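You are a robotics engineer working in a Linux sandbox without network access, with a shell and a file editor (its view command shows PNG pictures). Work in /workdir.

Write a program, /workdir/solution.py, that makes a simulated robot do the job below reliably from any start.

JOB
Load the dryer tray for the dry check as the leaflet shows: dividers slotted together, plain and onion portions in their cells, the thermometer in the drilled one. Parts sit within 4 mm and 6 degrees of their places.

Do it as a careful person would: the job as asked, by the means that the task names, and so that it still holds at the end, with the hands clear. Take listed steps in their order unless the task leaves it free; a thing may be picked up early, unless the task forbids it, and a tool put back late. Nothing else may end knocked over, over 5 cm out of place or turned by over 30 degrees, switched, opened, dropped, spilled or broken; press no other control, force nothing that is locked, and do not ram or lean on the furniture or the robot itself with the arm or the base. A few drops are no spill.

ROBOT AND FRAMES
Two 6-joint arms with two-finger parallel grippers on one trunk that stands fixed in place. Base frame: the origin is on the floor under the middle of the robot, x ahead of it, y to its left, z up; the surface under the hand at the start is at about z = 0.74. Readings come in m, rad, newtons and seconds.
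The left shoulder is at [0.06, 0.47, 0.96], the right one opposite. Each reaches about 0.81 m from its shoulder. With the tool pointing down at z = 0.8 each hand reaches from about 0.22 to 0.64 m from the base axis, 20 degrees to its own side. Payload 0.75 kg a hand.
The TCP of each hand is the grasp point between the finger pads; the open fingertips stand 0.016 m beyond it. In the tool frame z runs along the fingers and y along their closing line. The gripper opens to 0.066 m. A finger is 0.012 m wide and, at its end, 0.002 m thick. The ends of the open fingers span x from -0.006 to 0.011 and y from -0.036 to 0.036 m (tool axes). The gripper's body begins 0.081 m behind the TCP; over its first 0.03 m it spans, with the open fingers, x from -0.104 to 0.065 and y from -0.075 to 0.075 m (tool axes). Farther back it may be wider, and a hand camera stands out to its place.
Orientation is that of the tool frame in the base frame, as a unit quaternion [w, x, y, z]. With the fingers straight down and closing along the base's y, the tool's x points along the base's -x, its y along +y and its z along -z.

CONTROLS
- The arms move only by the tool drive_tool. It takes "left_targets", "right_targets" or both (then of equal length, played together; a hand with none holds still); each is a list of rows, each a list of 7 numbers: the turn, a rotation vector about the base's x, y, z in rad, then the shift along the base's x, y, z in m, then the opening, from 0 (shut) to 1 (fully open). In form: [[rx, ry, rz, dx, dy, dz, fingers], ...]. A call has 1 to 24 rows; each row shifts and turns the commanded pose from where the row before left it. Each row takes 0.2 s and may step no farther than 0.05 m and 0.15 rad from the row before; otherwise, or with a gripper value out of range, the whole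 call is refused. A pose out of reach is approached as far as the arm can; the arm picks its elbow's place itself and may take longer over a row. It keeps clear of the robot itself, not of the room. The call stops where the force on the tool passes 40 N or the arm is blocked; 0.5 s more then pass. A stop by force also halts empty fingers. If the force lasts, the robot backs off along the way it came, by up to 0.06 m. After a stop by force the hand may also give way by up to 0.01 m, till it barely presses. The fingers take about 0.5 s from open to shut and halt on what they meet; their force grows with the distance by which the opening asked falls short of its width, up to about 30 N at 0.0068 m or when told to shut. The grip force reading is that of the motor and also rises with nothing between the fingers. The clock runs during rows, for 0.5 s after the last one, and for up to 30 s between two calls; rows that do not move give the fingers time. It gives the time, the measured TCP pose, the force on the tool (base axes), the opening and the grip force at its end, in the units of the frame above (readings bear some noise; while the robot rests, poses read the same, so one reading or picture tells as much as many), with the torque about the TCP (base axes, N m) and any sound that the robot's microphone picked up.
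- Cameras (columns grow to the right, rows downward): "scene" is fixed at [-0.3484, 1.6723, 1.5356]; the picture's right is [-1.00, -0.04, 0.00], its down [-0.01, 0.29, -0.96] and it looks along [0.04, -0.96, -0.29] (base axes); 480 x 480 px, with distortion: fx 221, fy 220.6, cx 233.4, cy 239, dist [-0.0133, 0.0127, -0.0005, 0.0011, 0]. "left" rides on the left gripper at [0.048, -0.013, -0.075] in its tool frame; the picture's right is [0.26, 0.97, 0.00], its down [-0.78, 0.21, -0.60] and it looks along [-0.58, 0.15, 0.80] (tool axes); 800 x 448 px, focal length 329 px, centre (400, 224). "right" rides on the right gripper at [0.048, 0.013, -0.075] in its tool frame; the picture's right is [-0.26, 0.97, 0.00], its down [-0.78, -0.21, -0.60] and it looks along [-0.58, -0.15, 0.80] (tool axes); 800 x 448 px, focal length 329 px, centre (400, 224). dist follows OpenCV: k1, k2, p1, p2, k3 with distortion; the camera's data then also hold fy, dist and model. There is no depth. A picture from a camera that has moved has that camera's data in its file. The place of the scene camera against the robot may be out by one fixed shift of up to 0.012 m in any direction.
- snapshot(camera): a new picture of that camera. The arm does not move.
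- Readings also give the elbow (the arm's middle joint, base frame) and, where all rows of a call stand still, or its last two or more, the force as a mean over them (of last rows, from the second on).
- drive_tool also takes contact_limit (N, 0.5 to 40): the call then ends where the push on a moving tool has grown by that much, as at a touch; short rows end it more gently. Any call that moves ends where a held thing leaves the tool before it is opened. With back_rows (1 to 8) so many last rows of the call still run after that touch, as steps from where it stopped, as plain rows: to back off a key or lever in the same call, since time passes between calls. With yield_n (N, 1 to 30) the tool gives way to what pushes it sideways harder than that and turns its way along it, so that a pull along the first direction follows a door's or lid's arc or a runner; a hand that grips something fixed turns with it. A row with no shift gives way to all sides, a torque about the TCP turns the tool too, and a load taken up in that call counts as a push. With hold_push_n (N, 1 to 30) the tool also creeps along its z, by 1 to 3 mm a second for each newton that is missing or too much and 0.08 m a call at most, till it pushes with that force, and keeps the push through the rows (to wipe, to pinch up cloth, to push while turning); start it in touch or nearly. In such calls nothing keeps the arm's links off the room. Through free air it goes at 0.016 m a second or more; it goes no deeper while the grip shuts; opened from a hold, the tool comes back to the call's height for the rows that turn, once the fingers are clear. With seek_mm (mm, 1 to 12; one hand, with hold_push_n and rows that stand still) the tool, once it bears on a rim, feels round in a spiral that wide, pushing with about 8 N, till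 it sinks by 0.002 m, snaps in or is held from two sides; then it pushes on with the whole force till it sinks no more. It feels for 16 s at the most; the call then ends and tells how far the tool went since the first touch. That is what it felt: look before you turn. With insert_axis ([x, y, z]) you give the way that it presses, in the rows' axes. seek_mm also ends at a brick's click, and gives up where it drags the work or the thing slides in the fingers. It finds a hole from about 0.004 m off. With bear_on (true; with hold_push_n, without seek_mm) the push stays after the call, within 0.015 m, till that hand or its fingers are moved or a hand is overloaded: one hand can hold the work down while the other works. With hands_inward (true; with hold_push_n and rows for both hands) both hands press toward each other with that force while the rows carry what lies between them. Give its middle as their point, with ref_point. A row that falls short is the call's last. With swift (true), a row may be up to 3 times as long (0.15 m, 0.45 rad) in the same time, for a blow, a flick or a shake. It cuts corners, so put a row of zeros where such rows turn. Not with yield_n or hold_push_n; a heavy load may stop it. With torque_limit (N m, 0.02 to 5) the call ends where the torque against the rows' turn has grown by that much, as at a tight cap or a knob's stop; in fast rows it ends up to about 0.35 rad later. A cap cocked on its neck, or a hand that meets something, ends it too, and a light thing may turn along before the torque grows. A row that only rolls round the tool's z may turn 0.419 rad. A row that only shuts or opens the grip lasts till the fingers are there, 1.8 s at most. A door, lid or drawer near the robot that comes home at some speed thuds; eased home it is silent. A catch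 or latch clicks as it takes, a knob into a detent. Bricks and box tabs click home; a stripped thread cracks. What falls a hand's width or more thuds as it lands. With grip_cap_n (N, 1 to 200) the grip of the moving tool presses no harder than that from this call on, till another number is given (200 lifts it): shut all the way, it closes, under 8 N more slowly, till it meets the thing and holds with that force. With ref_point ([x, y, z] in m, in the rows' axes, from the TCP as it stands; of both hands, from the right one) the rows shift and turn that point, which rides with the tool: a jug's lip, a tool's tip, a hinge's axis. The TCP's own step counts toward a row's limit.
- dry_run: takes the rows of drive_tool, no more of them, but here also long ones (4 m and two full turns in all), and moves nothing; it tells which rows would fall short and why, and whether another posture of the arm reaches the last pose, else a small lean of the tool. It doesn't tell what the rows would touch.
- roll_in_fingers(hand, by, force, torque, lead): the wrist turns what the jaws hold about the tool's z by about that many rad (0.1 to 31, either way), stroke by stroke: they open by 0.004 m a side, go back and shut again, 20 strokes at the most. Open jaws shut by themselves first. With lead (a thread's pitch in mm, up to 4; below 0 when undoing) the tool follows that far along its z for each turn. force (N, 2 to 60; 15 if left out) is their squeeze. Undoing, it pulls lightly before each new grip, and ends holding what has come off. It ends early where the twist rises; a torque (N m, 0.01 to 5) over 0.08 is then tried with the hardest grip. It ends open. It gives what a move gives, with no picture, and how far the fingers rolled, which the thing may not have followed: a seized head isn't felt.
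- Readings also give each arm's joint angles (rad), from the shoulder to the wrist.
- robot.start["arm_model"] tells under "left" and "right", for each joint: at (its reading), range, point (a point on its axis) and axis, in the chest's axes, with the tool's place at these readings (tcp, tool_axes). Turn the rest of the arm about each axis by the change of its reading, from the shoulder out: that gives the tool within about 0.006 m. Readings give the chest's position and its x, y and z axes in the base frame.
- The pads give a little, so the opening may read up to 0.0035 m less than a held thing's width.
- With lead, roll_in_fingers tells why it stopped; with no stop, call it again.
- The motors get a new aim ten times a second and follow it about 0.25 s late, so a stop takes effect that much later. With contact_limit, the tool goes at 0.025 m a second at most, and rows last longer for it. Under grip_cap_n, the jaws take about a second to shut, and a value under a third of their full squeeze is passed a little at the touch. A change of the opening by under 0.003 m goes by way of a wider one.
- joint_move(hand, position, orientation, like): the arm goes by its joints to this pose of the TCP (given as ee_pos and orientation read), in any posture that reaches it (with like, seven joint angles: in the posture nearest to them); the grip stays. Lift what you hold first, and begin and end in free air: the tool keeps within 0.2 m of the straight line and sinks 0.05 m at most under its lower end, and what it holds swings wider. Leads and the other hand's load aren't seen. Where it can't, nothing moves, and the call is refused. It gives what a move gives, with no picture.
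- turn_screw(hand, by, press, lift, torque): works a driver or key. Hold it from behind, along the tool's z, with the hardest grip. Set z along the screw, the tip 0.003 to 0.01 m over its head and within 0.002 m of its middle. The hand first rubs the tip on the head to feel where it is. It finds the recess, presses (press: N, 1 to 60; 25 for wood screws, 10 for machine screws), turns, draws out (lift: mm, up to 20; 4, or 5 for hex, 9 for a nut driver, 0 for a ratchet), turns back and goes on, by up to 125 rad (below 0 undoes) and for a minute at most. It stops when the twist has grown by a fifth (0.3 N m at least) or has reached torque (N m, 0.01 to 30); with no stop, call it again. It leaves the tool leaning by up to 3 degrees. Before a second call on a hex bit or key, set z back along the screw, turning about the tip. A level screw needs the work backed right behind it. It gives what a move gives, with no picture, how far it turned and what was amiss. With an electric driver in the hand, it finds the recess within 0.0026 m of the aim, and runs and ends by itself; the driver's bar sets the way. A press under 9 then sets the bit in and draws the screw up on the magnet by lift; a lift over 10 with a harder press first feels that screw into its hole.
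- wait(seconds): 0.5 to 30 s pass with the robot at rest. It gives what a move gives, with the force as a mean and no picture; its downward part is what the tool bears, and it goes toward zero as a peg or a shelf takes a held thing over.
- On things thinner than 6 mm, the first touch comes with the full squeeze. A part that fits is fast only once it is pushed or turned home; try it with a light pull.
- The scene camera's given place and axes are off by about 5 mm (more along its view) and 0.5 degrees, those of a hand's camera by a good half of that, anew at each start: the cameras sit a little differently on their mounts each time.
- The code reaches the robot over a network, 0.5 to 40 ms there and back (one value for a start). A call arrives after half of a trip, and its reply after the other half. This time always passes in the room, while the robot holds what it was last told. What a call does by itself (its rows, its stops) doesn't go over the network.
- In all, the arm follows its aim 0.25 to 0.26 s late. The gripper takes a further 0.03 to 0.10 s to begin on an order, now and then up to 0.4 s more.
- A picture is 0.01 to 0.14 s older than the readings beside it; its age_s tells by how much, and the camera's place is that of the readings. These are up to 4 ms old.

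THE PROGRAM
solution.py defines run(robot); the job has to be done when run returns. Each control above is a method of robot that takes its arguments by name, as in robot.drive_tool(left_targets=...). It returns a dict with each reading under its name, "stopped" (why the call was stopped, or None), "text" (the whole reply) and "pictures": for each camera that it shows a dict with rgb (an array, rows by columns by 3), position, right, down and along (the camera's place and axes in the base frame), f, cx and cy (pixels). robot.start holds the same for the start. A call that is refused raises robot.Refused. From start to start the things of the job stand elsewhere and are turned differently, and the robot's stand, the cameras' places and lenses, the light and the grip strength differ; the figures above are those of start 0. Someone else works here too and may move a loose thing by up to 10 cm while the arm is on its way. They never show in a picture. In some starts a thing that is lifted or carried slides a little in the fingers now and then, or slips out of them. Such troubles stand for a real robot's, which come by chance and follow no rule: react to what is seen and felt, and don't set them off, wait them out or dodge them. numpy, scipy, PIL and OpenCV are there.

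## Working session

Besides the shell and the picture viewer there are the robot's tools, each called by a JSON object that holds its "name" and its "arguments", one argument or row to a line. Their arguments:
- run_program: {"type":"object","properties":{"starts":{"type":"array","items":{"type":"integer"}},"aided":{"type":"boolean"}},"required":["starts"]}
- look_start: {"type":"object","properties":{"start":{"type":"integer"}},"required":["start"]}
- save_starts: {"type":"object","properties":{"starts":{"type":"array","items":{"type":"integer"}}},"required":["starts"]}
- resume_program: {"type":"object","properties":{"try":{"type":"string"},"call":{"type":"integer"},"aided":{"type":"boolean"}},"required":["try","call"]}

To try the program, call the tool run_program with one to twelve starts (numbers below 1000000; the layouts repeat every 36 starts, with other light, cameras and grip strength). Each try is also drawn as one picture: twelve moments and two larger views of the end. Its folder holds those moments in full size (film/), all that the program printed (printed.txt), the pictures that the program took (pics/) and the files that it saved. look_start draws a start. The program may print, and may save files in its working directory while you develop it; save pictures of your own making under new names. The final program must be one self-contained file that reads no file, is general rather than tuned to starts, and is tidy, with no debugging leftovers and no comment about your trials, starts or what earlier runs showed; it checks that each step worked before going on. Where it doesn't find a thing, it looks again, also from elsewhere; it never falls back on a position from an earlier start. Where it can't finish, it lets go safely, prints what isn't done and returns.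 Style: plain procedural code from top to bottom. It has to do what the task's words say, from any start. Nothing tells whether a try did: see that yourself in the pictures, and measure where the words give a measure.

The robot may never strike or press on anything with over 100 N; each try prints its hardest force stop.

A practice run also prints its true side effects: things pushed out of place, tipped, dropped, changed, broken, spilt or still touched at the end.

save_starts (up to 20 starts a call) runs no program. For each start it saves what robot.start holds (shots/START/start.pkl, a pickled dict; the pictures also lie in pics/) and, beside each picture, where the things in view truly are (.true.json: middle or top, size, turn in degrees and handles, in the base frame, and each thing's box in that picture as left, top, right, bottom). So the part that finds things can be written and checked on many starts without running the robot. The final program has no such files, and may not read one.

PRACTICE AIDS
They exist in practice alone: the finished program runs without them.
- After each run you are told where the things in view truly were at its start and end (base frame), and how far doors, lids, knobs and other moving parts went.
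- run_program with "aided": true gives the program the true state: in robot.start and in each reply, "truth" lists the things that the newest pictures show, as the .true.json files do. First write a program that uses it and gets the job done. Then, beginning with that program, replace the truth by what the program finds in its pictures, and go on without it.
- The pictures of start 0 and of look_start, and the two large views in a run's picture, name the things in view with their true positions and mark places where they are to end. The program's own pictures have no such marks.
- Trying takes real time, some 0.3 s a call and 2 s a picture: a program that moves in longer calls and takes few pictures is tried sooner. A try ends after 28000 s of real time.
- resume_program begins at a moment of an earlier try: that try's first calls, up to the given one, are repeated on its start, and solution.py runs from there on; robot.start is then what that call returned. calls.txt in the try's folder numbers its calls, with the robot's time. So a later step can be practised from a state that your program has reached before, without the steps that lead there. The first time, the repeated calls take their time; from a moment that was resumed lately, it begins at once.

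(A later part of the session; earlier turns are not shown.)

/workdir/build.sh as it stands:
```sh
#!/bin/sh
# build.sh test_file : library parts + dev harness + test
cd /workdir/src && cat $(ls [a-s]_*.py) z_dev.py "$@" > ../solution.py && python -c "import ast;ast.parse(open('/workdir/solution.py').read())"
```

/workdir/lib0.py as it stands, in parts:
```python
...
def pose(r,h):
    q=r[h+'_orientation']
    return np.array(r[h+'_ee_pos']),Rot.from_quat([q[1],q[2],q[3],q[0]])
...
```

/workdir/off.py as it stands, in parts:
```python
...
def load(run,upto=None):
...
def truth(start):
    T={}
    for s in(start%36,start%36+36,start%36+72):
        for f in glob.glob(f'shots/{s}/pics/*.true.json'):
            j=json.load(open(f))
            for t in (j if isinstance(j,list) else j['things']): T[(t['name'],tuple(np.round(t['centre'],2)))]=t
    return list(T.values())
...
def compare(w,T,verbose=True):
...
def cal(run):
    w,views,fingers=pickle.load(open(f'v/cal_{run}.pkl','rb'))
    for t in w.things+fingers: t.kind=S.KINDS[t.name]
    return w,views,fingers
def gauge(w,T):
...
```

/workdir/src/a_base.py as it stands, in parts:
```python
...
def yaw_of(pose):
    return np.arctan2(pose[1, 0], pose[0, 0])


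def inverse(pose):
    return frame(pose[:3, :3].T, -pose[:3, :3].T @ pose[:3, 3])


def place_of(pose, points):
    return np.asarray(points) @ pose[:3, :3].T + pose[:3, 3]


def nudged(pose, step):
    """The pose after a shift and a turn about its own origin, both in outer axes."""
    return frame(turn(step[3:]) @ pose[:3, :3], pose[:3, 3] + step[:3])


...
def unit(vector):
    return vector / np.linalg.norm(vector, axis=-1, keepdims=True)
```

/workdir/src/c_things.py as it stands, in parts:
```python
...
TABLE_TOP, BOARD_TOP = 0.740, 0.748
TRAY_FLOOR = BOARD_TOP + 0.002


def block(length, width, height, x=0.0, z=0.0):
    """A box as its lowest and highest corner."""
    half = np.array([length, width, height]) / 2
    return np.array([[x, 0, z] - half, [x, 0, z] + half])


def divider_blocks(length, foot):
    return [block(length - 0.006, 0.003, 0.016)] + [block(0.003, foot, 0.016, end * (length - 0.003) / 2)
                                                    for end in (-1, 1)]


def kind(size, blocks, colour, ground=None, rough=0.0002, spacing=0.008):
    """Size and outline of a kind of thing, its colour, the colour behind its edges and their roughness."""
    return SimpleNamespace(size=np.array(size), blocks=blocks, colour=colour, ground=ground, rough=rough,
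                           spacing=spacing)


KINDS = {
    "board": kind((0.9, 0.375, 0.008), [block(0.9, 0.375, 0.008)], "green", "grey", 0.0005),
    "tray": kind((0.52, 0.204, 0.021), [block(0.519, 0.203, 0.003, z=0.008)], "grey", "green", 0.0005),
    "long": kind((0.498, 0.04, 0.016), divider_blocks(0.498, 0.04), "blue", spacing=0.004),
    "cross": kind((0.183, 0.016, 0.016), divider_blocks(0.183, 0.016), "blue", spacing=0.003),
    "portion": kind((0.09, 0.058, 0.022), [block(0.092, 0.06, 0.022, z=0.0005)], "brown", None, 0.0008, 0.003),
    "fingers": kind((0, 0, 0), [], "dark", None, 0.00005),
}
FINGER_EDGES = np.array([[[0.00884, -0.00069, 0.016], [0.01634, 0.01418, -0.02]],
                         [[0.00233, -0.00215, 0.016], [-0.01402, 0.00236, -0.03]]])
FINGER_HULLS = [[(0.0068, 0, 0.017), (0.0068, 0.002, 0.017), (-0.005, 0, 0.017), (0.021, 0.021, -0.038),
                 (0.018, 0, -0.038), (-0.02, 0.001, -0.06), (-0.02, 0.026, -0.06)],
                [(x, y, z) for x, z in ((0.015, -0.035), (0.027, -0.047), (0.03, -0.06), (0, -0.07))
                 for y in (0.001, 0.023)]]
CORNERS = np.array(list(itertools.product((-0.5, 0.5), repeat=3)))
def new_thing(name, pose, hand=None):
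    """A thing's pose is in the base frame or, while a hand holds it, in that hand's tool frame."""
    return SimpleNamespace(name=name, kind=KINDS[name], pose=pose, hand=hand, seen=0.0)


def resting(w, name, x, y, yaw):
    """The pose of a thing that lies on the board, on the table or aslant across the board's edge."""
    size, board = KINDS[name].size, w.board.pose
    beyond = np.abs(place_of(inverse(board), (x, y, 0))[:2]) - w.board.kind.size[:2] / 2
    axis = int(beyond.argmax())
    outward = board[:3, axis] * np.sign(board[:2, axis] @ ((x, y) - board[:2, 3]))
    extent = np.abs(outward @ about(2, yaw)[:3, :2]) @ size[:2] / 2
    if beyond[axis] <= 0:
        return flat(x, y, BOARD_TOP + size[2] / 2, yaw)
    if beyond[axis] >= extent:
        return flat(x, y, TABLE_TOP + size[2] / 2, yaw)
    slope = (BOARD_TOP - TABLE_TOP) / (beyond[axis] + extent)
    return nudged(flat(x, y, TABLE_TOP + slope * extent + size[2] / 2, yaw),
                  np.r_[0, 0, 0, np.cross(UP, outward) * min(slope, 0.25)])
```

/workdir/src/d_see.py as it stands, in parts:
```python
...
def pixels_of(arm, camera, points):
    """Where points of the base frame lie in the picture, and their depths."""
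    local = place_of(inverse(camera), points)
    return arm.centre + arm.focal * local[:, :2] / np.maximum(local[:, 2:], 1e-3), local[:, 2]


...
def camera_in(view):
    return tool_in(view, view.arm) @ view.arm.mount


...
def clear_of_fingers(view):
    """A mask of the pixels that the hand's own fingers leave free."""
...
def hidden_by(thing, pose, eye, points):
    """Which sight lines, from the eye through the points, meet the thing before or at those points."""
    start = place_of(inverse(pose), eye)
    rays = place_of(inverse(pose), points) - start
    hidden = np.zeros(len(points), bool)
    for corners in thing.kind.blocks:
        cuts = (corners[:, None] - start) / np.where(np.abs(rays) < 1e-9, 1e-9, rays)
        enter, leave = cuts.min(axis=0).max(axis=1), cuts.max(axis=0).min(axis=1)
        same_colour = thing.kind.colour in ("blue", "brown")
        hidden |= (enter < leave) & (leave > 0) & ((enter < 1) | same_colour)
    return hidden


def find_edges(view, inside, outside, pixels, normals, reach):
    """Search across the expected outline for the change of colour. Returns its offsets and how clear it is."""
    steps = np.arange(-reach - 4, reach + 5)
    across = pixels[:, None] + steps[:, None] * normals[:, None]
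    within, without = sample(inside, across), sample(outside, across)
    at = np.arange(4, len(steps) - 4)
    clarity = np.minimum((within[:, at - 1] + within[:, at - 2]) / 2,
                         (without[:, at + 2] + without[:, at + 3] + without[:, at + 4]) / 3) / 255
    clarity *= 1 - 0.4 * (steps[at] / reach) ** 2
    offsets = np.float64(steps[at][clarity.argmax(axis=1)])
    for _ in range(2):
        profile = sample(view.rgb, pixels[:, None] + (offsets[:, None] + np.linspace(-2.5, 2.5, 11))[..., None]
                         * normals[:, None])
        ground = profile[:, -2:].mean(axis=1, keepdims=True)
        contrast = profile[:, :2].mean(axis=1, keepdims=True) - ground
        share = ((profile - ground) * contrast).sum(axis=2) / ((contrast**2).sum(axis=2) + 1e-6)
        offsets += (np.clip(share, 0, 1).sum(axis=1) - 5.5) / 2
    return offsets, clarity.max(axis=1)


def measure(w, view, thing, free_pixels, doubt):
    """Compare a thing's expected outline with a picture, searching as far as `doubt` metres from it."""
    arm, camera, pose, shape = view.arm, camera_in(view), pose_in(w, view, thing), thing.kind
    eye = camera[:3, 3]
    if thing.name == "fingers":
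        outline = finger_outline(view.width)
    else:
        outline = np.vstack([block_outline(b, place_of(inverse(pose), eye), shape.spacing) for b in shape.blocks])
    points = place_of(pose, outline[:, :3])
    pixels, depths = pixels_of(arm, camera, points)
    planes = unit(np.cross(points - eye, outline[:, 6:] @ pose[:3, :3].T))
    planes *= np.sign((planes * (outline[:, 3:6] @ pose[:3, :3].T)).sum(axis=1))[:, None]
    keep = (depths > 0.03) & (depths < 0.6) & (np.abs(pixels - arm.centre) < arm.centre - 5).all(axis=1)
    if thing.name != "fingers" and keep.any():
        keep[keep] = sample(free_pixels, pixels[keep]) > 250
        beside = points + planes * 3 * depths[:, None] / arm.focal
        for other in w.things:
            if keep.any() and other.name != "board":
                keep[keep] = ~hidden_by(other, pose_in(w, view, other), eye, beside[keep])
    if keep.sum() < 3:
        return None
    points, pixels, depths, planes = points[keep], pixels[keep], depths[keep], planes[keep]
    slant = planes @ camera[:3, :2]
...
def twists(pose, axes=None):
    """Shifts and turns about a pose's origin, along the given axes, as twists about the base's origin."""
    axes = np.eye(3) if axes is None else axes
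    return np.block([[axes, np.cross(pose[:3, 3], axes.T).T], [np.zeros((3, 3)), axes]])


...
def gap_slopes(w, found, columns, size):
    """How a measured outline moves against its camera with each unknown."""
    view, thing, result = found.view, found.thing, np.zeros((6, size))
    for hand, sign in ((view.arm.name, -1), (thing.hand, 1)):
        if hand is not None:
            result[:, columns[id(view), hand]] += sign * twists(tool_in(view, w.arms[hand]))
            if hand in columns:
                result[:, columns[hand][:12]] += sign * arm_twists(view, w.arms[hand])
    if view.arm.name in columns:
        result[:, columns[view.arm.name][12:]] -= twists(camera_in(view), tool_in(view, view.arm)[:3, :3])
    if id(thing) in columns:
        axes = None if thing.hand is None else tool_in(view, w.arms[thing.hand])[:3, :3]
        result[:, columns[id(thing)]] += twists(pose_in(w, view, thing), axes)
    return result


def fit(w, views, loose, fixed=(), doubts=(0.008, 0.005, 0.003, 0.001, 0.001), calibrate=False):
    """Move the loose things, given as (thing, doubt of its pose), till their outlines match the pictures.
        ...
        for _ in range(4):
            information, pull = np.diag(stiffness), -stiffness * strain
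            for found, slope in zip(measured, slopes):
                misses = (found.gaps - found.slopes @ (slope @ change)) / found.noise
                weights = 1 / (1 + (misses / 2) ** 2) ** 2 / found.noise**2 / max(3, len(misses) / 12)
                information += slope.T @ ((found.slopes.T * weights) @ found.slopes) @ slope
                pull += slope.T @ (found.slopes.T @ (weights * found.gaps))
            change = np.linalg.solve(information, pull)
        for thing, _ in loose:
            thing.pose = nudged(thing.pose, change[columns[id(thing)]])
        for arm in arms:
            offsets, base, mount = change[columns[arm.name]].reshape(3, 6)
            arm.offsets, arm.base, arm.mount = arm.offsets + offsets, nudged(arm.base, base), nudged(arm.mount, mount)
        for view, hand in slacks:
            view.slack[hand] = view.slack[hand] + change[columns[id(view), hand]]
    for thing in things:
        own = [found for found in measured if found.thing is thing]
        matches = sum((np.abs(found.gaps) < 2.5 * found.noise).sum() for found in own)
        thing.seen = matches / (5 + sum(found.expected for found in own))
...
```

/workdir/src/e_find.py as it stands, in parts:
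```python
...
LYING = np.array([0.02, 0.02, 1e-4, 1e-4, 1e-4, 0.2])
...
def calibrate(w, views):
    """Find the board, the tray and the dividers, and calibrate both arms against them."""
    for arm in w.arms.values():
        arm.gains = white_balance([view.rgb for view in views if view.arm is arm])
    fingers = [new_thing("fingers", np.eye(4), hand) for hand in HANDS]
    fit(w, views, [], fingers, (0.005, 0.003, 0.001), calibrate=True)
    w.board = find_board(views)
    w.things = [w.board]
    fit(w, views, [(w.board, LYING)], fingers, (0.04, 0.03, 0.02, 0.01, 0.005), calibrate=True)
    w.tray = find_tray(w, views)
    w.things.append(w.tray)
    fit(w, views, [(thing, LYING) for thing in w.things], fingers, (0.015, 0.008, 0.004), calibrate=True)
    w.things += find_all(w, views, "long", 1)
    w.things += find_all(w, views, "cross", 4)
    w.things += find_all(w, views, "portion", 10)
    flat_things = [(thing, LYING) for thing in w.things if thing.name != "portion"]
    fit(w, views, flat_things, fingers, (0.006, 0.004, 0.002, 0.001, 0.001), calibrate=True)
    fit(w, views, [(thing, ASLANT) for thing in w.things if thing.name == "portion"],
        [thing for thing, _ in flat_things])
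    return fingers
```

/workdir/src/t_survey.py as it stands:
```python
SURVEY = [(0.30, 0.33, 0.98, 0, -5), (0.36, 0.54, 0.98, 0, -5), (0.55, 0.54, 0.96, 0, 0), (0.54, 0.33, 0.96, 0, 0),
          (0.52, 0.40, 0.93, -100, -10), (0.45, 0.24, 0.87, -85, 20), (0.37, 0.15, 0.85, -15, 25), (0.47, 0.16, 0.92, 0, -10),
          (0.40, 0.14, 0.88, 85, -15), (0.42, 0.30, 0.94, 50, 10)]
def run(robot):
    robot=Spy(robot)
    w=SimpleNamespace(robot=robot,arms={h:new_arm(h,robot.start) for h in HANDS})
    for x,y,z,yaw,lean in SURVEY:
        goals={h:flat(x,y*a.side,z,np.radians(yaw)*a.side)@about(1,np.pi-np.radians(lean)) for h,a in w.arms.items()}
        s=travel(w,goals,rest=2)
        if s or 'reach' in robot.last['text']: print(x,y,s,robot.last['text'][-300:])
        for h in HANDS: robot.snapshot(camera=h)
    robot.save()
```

View /workdir/v/m.png

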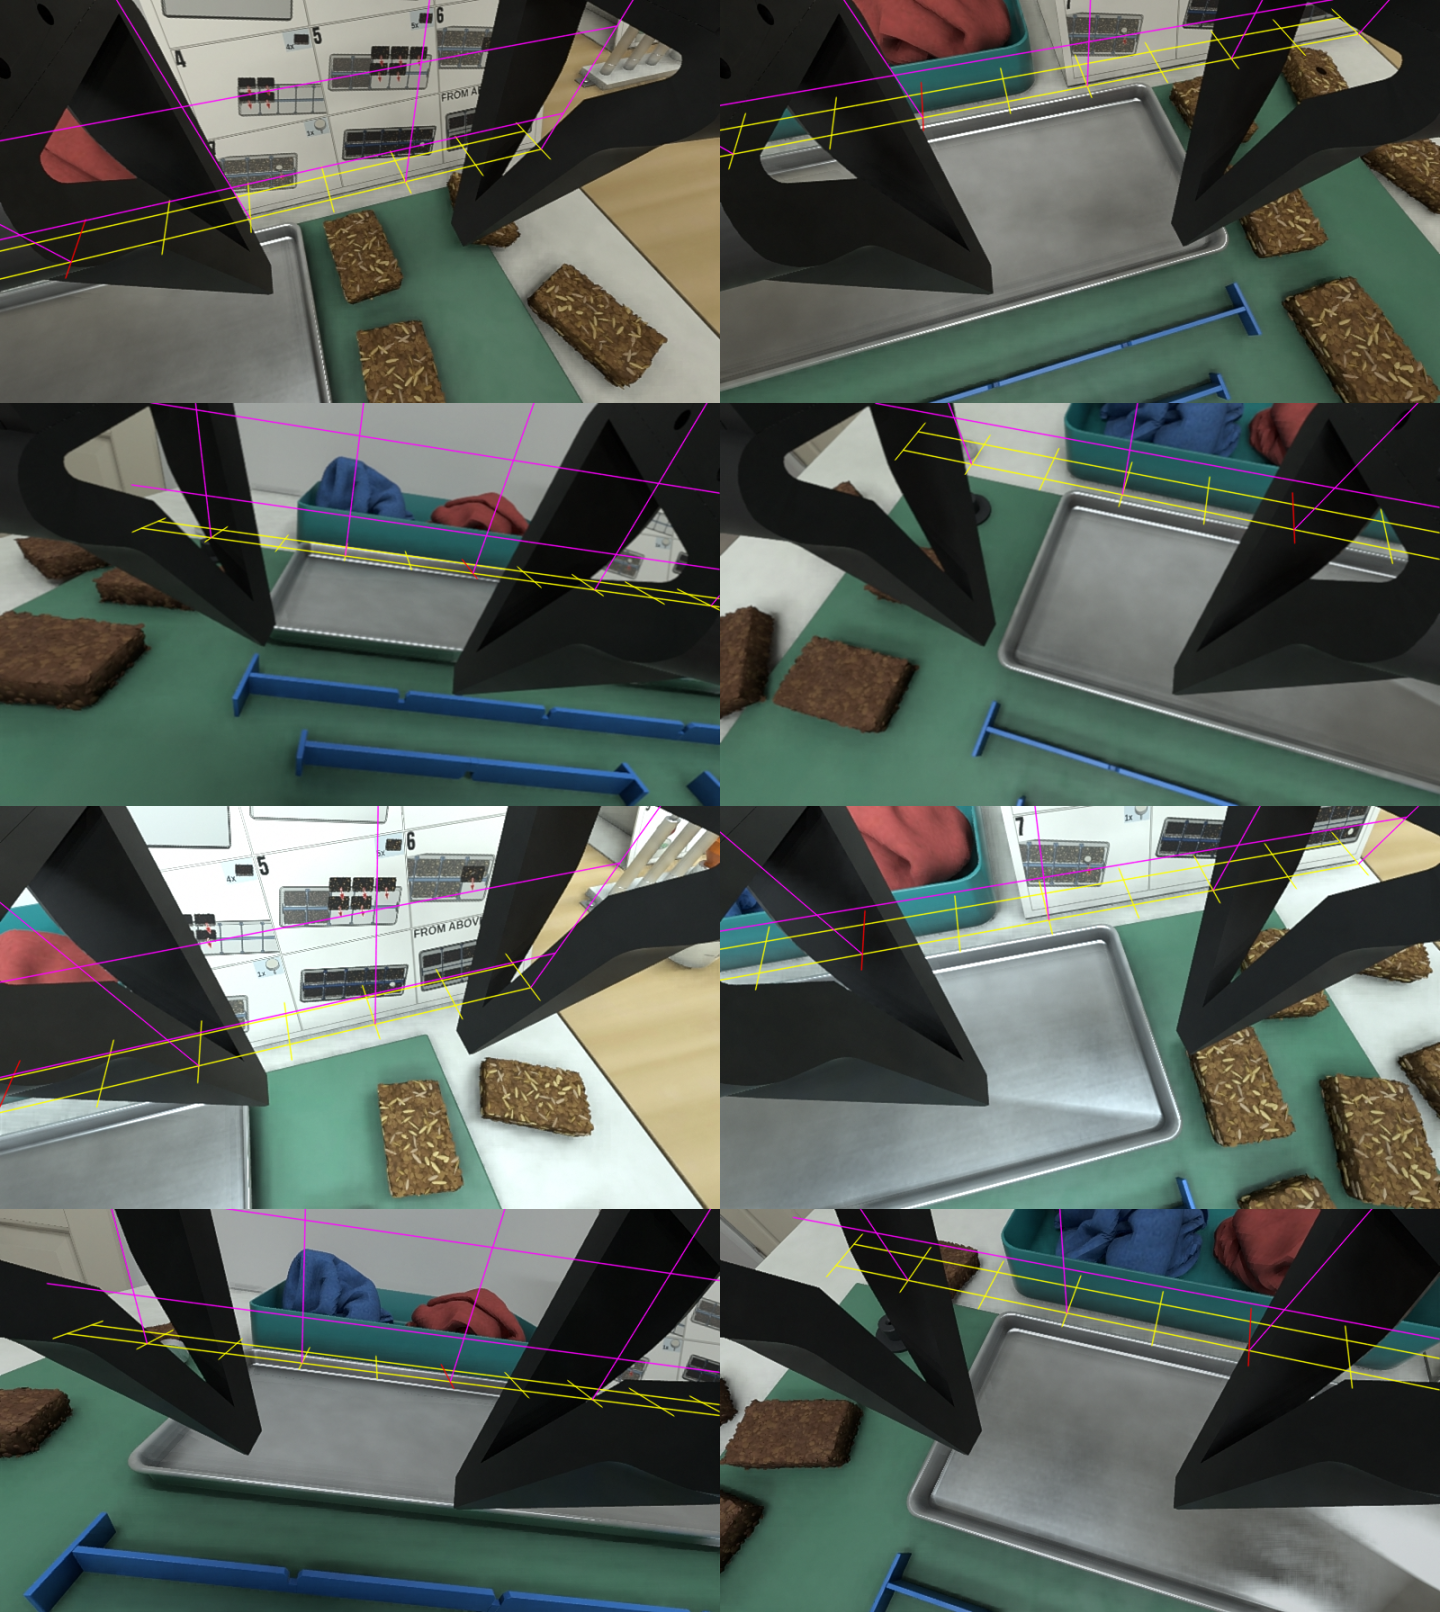

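```bash
cd /workdir && python - <<'EOF'
import re
p='src/c_things.py';s=open(p).read()
a=s.index('def block(');b=s.index('FINGER_EDGES =')
s=s[:a]+'''def block(length, width, height, x=0.0, z=0.0):
    """A box as its lowest and highest corner."""
    half = np.array([length, width, height]) / 2
    return np.array([[x, 0, z] - half, [x, 0, z] + half])


def divider_blocks(length, foot, notches, notched_side):
    """A strip with a foot at each end and notches of half its height."""
    inner = length / 2 - 0.003
    cuts = [-inner] + [x + side * NOTCH / 2 for x in notches for side in (-1, 1)] + [inner]
    return ([block(2 * inner, 0.003, 0.008, z=-0.004 * notched_side)]
            + [block(b - a, 0.003, 0.008, (a + b) / 2, 0.004 * notched_side) for a, b in zip(cuts[::2], cuts[1::2])]
            + [block(0.003, foot, 0.016, end * (inner + 0.0015)) for end in (-1, 1)])


def kind(size, blocks, colour, ground=None, rounding=0.0, rough=0.0002, spacing=0.008):
    """Size and shape of a kind of thing, its colour, the colour behind its edges and their roughness."""
    return SimpleNamespace(size=np.array(size), blocks=blocks, colour=colour, ground=ground, rounding=rounding,
                           rough=rough, spacing=spacing)


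KINDS = {
    "board": kind((0.9, 0.375, 0.008), [block(0.9, 0.375, 0.008)], "green", "grey", rough=0.0005),
    "tray": kind((0.52, 0.204, 0.021), [block(0.515, 0.199, 0.0001, z=0.008)], "grey", "green", 0.002, 0.0005),
    "long": kind((0.498, 0.04, 0.016), divider_blocks(0.498, 0.04, NOTCHES, 1), "blue", spacing=0.0035),
    "cross": kind((0.183, 0.016, 0.016), divider_blocks(0.183, 0.016, [0.0], -1), "blue", spacing=0.0025),
    "portion": kind((0.09, 0.058, 0.022), [block(0.0803, 0.0484, 0.015, z=0.0005)], "brown", None, 0.0038,
                    0.0008, 0.003),
    "fingers": kind((0, 0, 0), [], "dark", rough=0.00005),
}
'''+s[b:]
s=s.replace('TRAY_FLOOR = BOARD_TOP + 0.002\n','TRAY_FLOOR = BOARD_TOP + 0.002\nNOTCHES, NOTCH = (0.15, 0.05, -0.05, -0.15), 0.005\n')
s=s.replace('hand=hand, seen=0.0)','hand=hand, in_tray=False, seen=0.0)')
open(p,'w').write(s)
p='src/d_see.py';s=open(p).read()
s=s.replace('''    pixels, depths = pixels_of(arm, camera, points)
    planes = unit(np.cross(points - eye, outline[:, 6:] @ pose[:3, :3].T))
    planes *= np.sign((planes * (outline[:, 3:6] @ pose[:3, :3].T)).sum(axis=1))[:, None]
''','''    planes = unit(np.cross(points - eye, outline[:, 6:] @ pose[:3, :3].T))
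    planes *= np.sign((planes * (outline[:, 3:6] @ pose[:3, :3].T)).sum(axis=1))[:, None]
    points += shape.rounding * planes
    pixels, depths = pixels_of(arm, camera, points)
''')
s=s.replace('''        cuts = (corners[:, None] - start) / np.where(np.abs(rays) < 1e-9, 1e-9, rays)
''','''        grown = corners + np.array([[-0.7], [0.7]]) * thing.kind.rounding
        cuts = (grown[:, None] - start) / np.where(np.abs(rays) < 1e-9, 1e-9, rays)
''')
s=s.replace('''    if id(thing) in columns:
        axes''','''    if thing.in_tray and id(w.tray) in columns:
        result[:, columns[id(w.tray)]] += twists(w.tray.pose)
    if id(thing) in columns:
        axes''')
s=s.replace('''        for thing, _ in loose:
            thing.pose = nudged(thing.pose, change[columns[id(thing)]])
''','''        for thing, _ in loose:
            move_to(w, thing, nudged(thing.pose, change[columns[id(thing)]]))
''')
open(p,'w').write(s)
p='src/c_things.py';s=open(p).read()
s=s.replace('''def resting(''','''def move_to(w, thing, pose):
    """Note a thing's new pose; the tray takes its contents along."""
    if thing.name == "tray":
        for other in w.things:
            if other.in_tray:
                other.pose = pose @ inverse(thing.pose) @ other.pose
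    thing.pose = pose


def resting(''')
open(p,'w').write(s)
p='src/e_find.py';s=open(p).read()
a=s.index('    flat_things =')
s=s[:a]+'''    for doubts in ((0.006, 0.004), (0.003, 0.002), (0.001,)):
        fit(w, views, [(thing, LYING) for thing in w.things], fingers, doubts, calibrate=True)
        for thing in w.things[2:]:
            thing.pose = resting(w, thing.name, *thing.pose[:2, 3], yaw_of(thing.pose))
    return fingers


'''
open(p,'w').write(s)
EOF
./build.sh t_survey.py
cat > o2.py <<'EOF'
from off import *
for run in sys.argv[1:]:
    w,views,L=load(run);t=time.time();fingers=S.calibrate(w,views);t=time.time()-t
    for v in views: v.colours=None
    w.robot=None
    pickle.dump((w,views,fingers),open(f'v/cal_{run}.pkl','wb'))
    T=truth(int(run.split('start')[1]));G=gauge(w,T)
    for th in w.things: th.pose=S.inverse(G)@th.pose
    print(run,round(t));e=compare(w,T,False);e=e[np.abs(e[:,:2]).max(1)<20]
    print('tray',e[0],'div',np.abs(e[1:-10]).max(0),'por mean',e[-10:].mean(0),'max',np.abs(e[-10:]).max(0),'seen',[int(100*t.seen) for t in w.things])
EOF
cat > all2.sh <<'EOF'
python o2.py 010_start0 010_start14 010_start15 > v/a.txt 2>&1 & python o2.py 010_start17 010_start22 010_start30 > v/b.txt 2>&1; wait; cat v/a.txt v/b.txt
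EOF
export OMP_NUM_THREADS=1 OPENBLAS_NUM_THREADS=1; bash all2.sh
```

```text
010_start0 27
tray [0.2 0.2 1.2 0. ] div [0.2 0.2 0.  0.1] por mean [ 0.8 -0.  -0.   0.1] max [1.7 0.5 0.5 0.5] seen [87, 59, 83, 72, 76, 66, 75, 98, 98, 94, 97, 98, 96, 95, 98, 96, 97]
010_start14 29
tray [-0.2  0.1  1.   0. ] div [0.4 0.2 0.  0.2] por mean [ 0.7 -0.3 -0.   0.2] max [2.3 0.8 0.4 0.9] seen [93, 62, 71, 81, 68, 82, 51, 96, 95, 87, 98, 94, 95, 96, 97, 91, 94]
010_start15 27
tray [0.4 0.3 1.2 0. ] div [0.6 0.2 0.  0.2] por mean [ 0.4  0.2  0.1 -0.1] max [1.5 0.5 0.7 0.6] seen [94, 62, 72, 81, 67, 80, 68, 98, 97, 96, 89, 96, 94, 98, 98, 95, 98]
010_start17 26
tray [ 0.5 -0.1  1.2 -0.1] div [0.3 0.7 0.  0.2] por mean [ 0.5  0.  -0.   0.3] max [2.1 1.  0.1 1.1] seen [84, 60, 60, 72, 77, 75, 77, 97, 96, 98, 95, 97, 97, 98, 97, 94, 98]
010_start22 27
tray [-0.8  0.1  1.2 -0. ] div [0.3 0.3 0.  0.4] por mean [-0.2 -0.1  0.1  0.1] max [0.8 0.8 0.5 1. ] seen [76, 58, 65, 63, 78, 83, 86, 98, 96, 95, 97, 98, 98, 96, 98, 97, 97]
010_start30 26
tray [ 0.1 -0.2  1.2  0. ] div [0.3 0.5 0.  0.4] por mean [ 0.4 -0.2 -0.   0.1] max [1.  0.6 0.2 0.6] seen [78, 59, 66, 68, 70, 76, 82, 97, 98, 95, 97, 98, 98, 98, 97, 96, 96]
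```

```bash
cd /workdir && cat > o4.py <<'EOF'
from off import *
np.set_printoptions(precision=2)
runs=['010_start15','010_start0','010_start17','010_start14','010_start22','010_start30']
R={k:[] for k in('tray','board','long','cross')}
for run in runs:
    w,views,fingers=cal(run)
    w.tray.pose[2,3]=0.7585
    for v in views:
        m=S.clear_of_fingers(v)
        for t in w.things:
            if t.name not in R: continue
            f=S.measure(w,v,t,m,0.002)
            if f is None or not len(f.gaps): continue
            n=f.slopes[:,:3]@t.pose[:3,:3]
            cam=S.camera_in(v);d=f.scale*v.arm.focal/np.linalg.norm(f.slopes[:,:3]@cam[:3,:2],axis=1)
            P=S.place_of(S.inverse(t.pose)@cam,np.c_[(f.pixels-v.arm.centre)/v.arm.focal*d[:,None],d])
            R[t.name]+=list(np.c_[P,n,f.gaps*1000,f.scale*1000])
for k in('tray','board'):
    r=np.array(R[k]);r=r[r[:,7]<0.9]
    sx=np.abs(r[:,0])/S.KINDS[k].size[0]>np.abs(r[:,1])/S.KINDS[k].size[1]
    for nm,sel,ax in(('end',sx,0),('side',~sx,1)):
        q=r[sel];ang=np.degrees(np.arctan2(q[:,5],q[:,3+ax]*np.sign(q[:,ax])))
        print(k,nm,[(a,int(s.sum()),round(np.median(q[s,6]),2),round(q[s,6].std(),2)) for a in range(-80,90,20) for s in[np.abs(ang-a)<10] if s.sum()>20])
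    if k=='tray':
        q=r[~sx];print([(a,round(np.median(q[s,6]),2)) for a in range(220,260,8) for s in[np.abs(np.abs(q[:,0])*1000-a)<4] if s.sum()>10])
for k in('long','cross'):
    r=np.array(R[k]);r=r[r[:,7]<0.55]
    q=r[np.abs(r[:,3])>0.7]
    for x in np.unique(np.round(np.abs(q[:,0])*1000*2)/2):
      for sg in(1,-1):
        s=(np.abs(np.abs(q[:,0])*1000-x)<.25)&(q[:,3]*np.sign(q[:,0])*sg>0)
        if s.sum()>8: print(k,x,sg,s.sum(),round(np.median(q[s,6]),2),round(q[s,6].std(),2))
    q=r[(np.abs(r[:,3])<0.1)&(np.abs(r[:,1])<.002)];ang=np.degrees(np.arctan2(q[:,5],np.abs(q[:,4])))
    print(k,[(a,int(s.sum()),round(np.median(q[s,6]),2),round(q[s,6].std(),2)) for a in range(-80,90,20) for s in[np.abs(ang-a)<10] if s.sum()>20])
EOF
python o4.py | sed 's/np.float64//g'
```

```text
tray end [(-40, 185, (-0.56), (0.69)), (-20, 160, (-0.05), (0.52)), (0, 198, (0.17), (0.48)), (20, 181, (0.45), (0.76)), (40, 77, (0.56), (0.77))]
tray side [(-60, 121, (-1.23), (0.28)), (-40, 310, (-0.63), (0.44)), (-20, 256, (-0.21), (0.53)), (0, 519, (-0.07), (0.53)), (20, 36, (0.25), (1.07))]
[(220, (-0.32)), (228, (-0.28)), (236, (-0.31)), (244, (-0.5)), (252, (-2.48))]
board end [(-20, 146, (-0.24), (0.58)), (0, 225, (0.2), (0.34)), (20, 159, (-0.05), (0.26)), (40, 171, (-0.22), (0.2)), (60, 150, (-0.12), (0.18))]
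board side [(-20, 167, (0.02), (0.4)), (0, 360, (0.22), (0.22)), (20, 487, (-0.03), (0.23)), (40, 356, (-0.16), (0.17)), (60, 27, (0.02), (0.12))]
long 246.0 -1 77 -0.25 0.37
long 249.0 1 101 -0.13 0.19
long [(-40, 187, (-0.07), (0.09)), (-20, 352, (-0.12), (0.55)), (0, 223, (-0.09), (0.45)), (20, 537, (-0.1), (0.31)), (40, 550, (-0.08), (0.25))]
cross 2.5 -1 38 -0.09 0.53
cross 88.5 -1 139 -0.29 0.4
cross 91.5 1 224 -0.2 0.59
cross [(-40, 643, (-0.15), (0.25)), (-20, 141, (0.02), (0.51)), (0, 456, (-0.1), (0.58)), (20, 235, (0.02), (0.34)), (40, 831, (-0.03), (0.08))]
```

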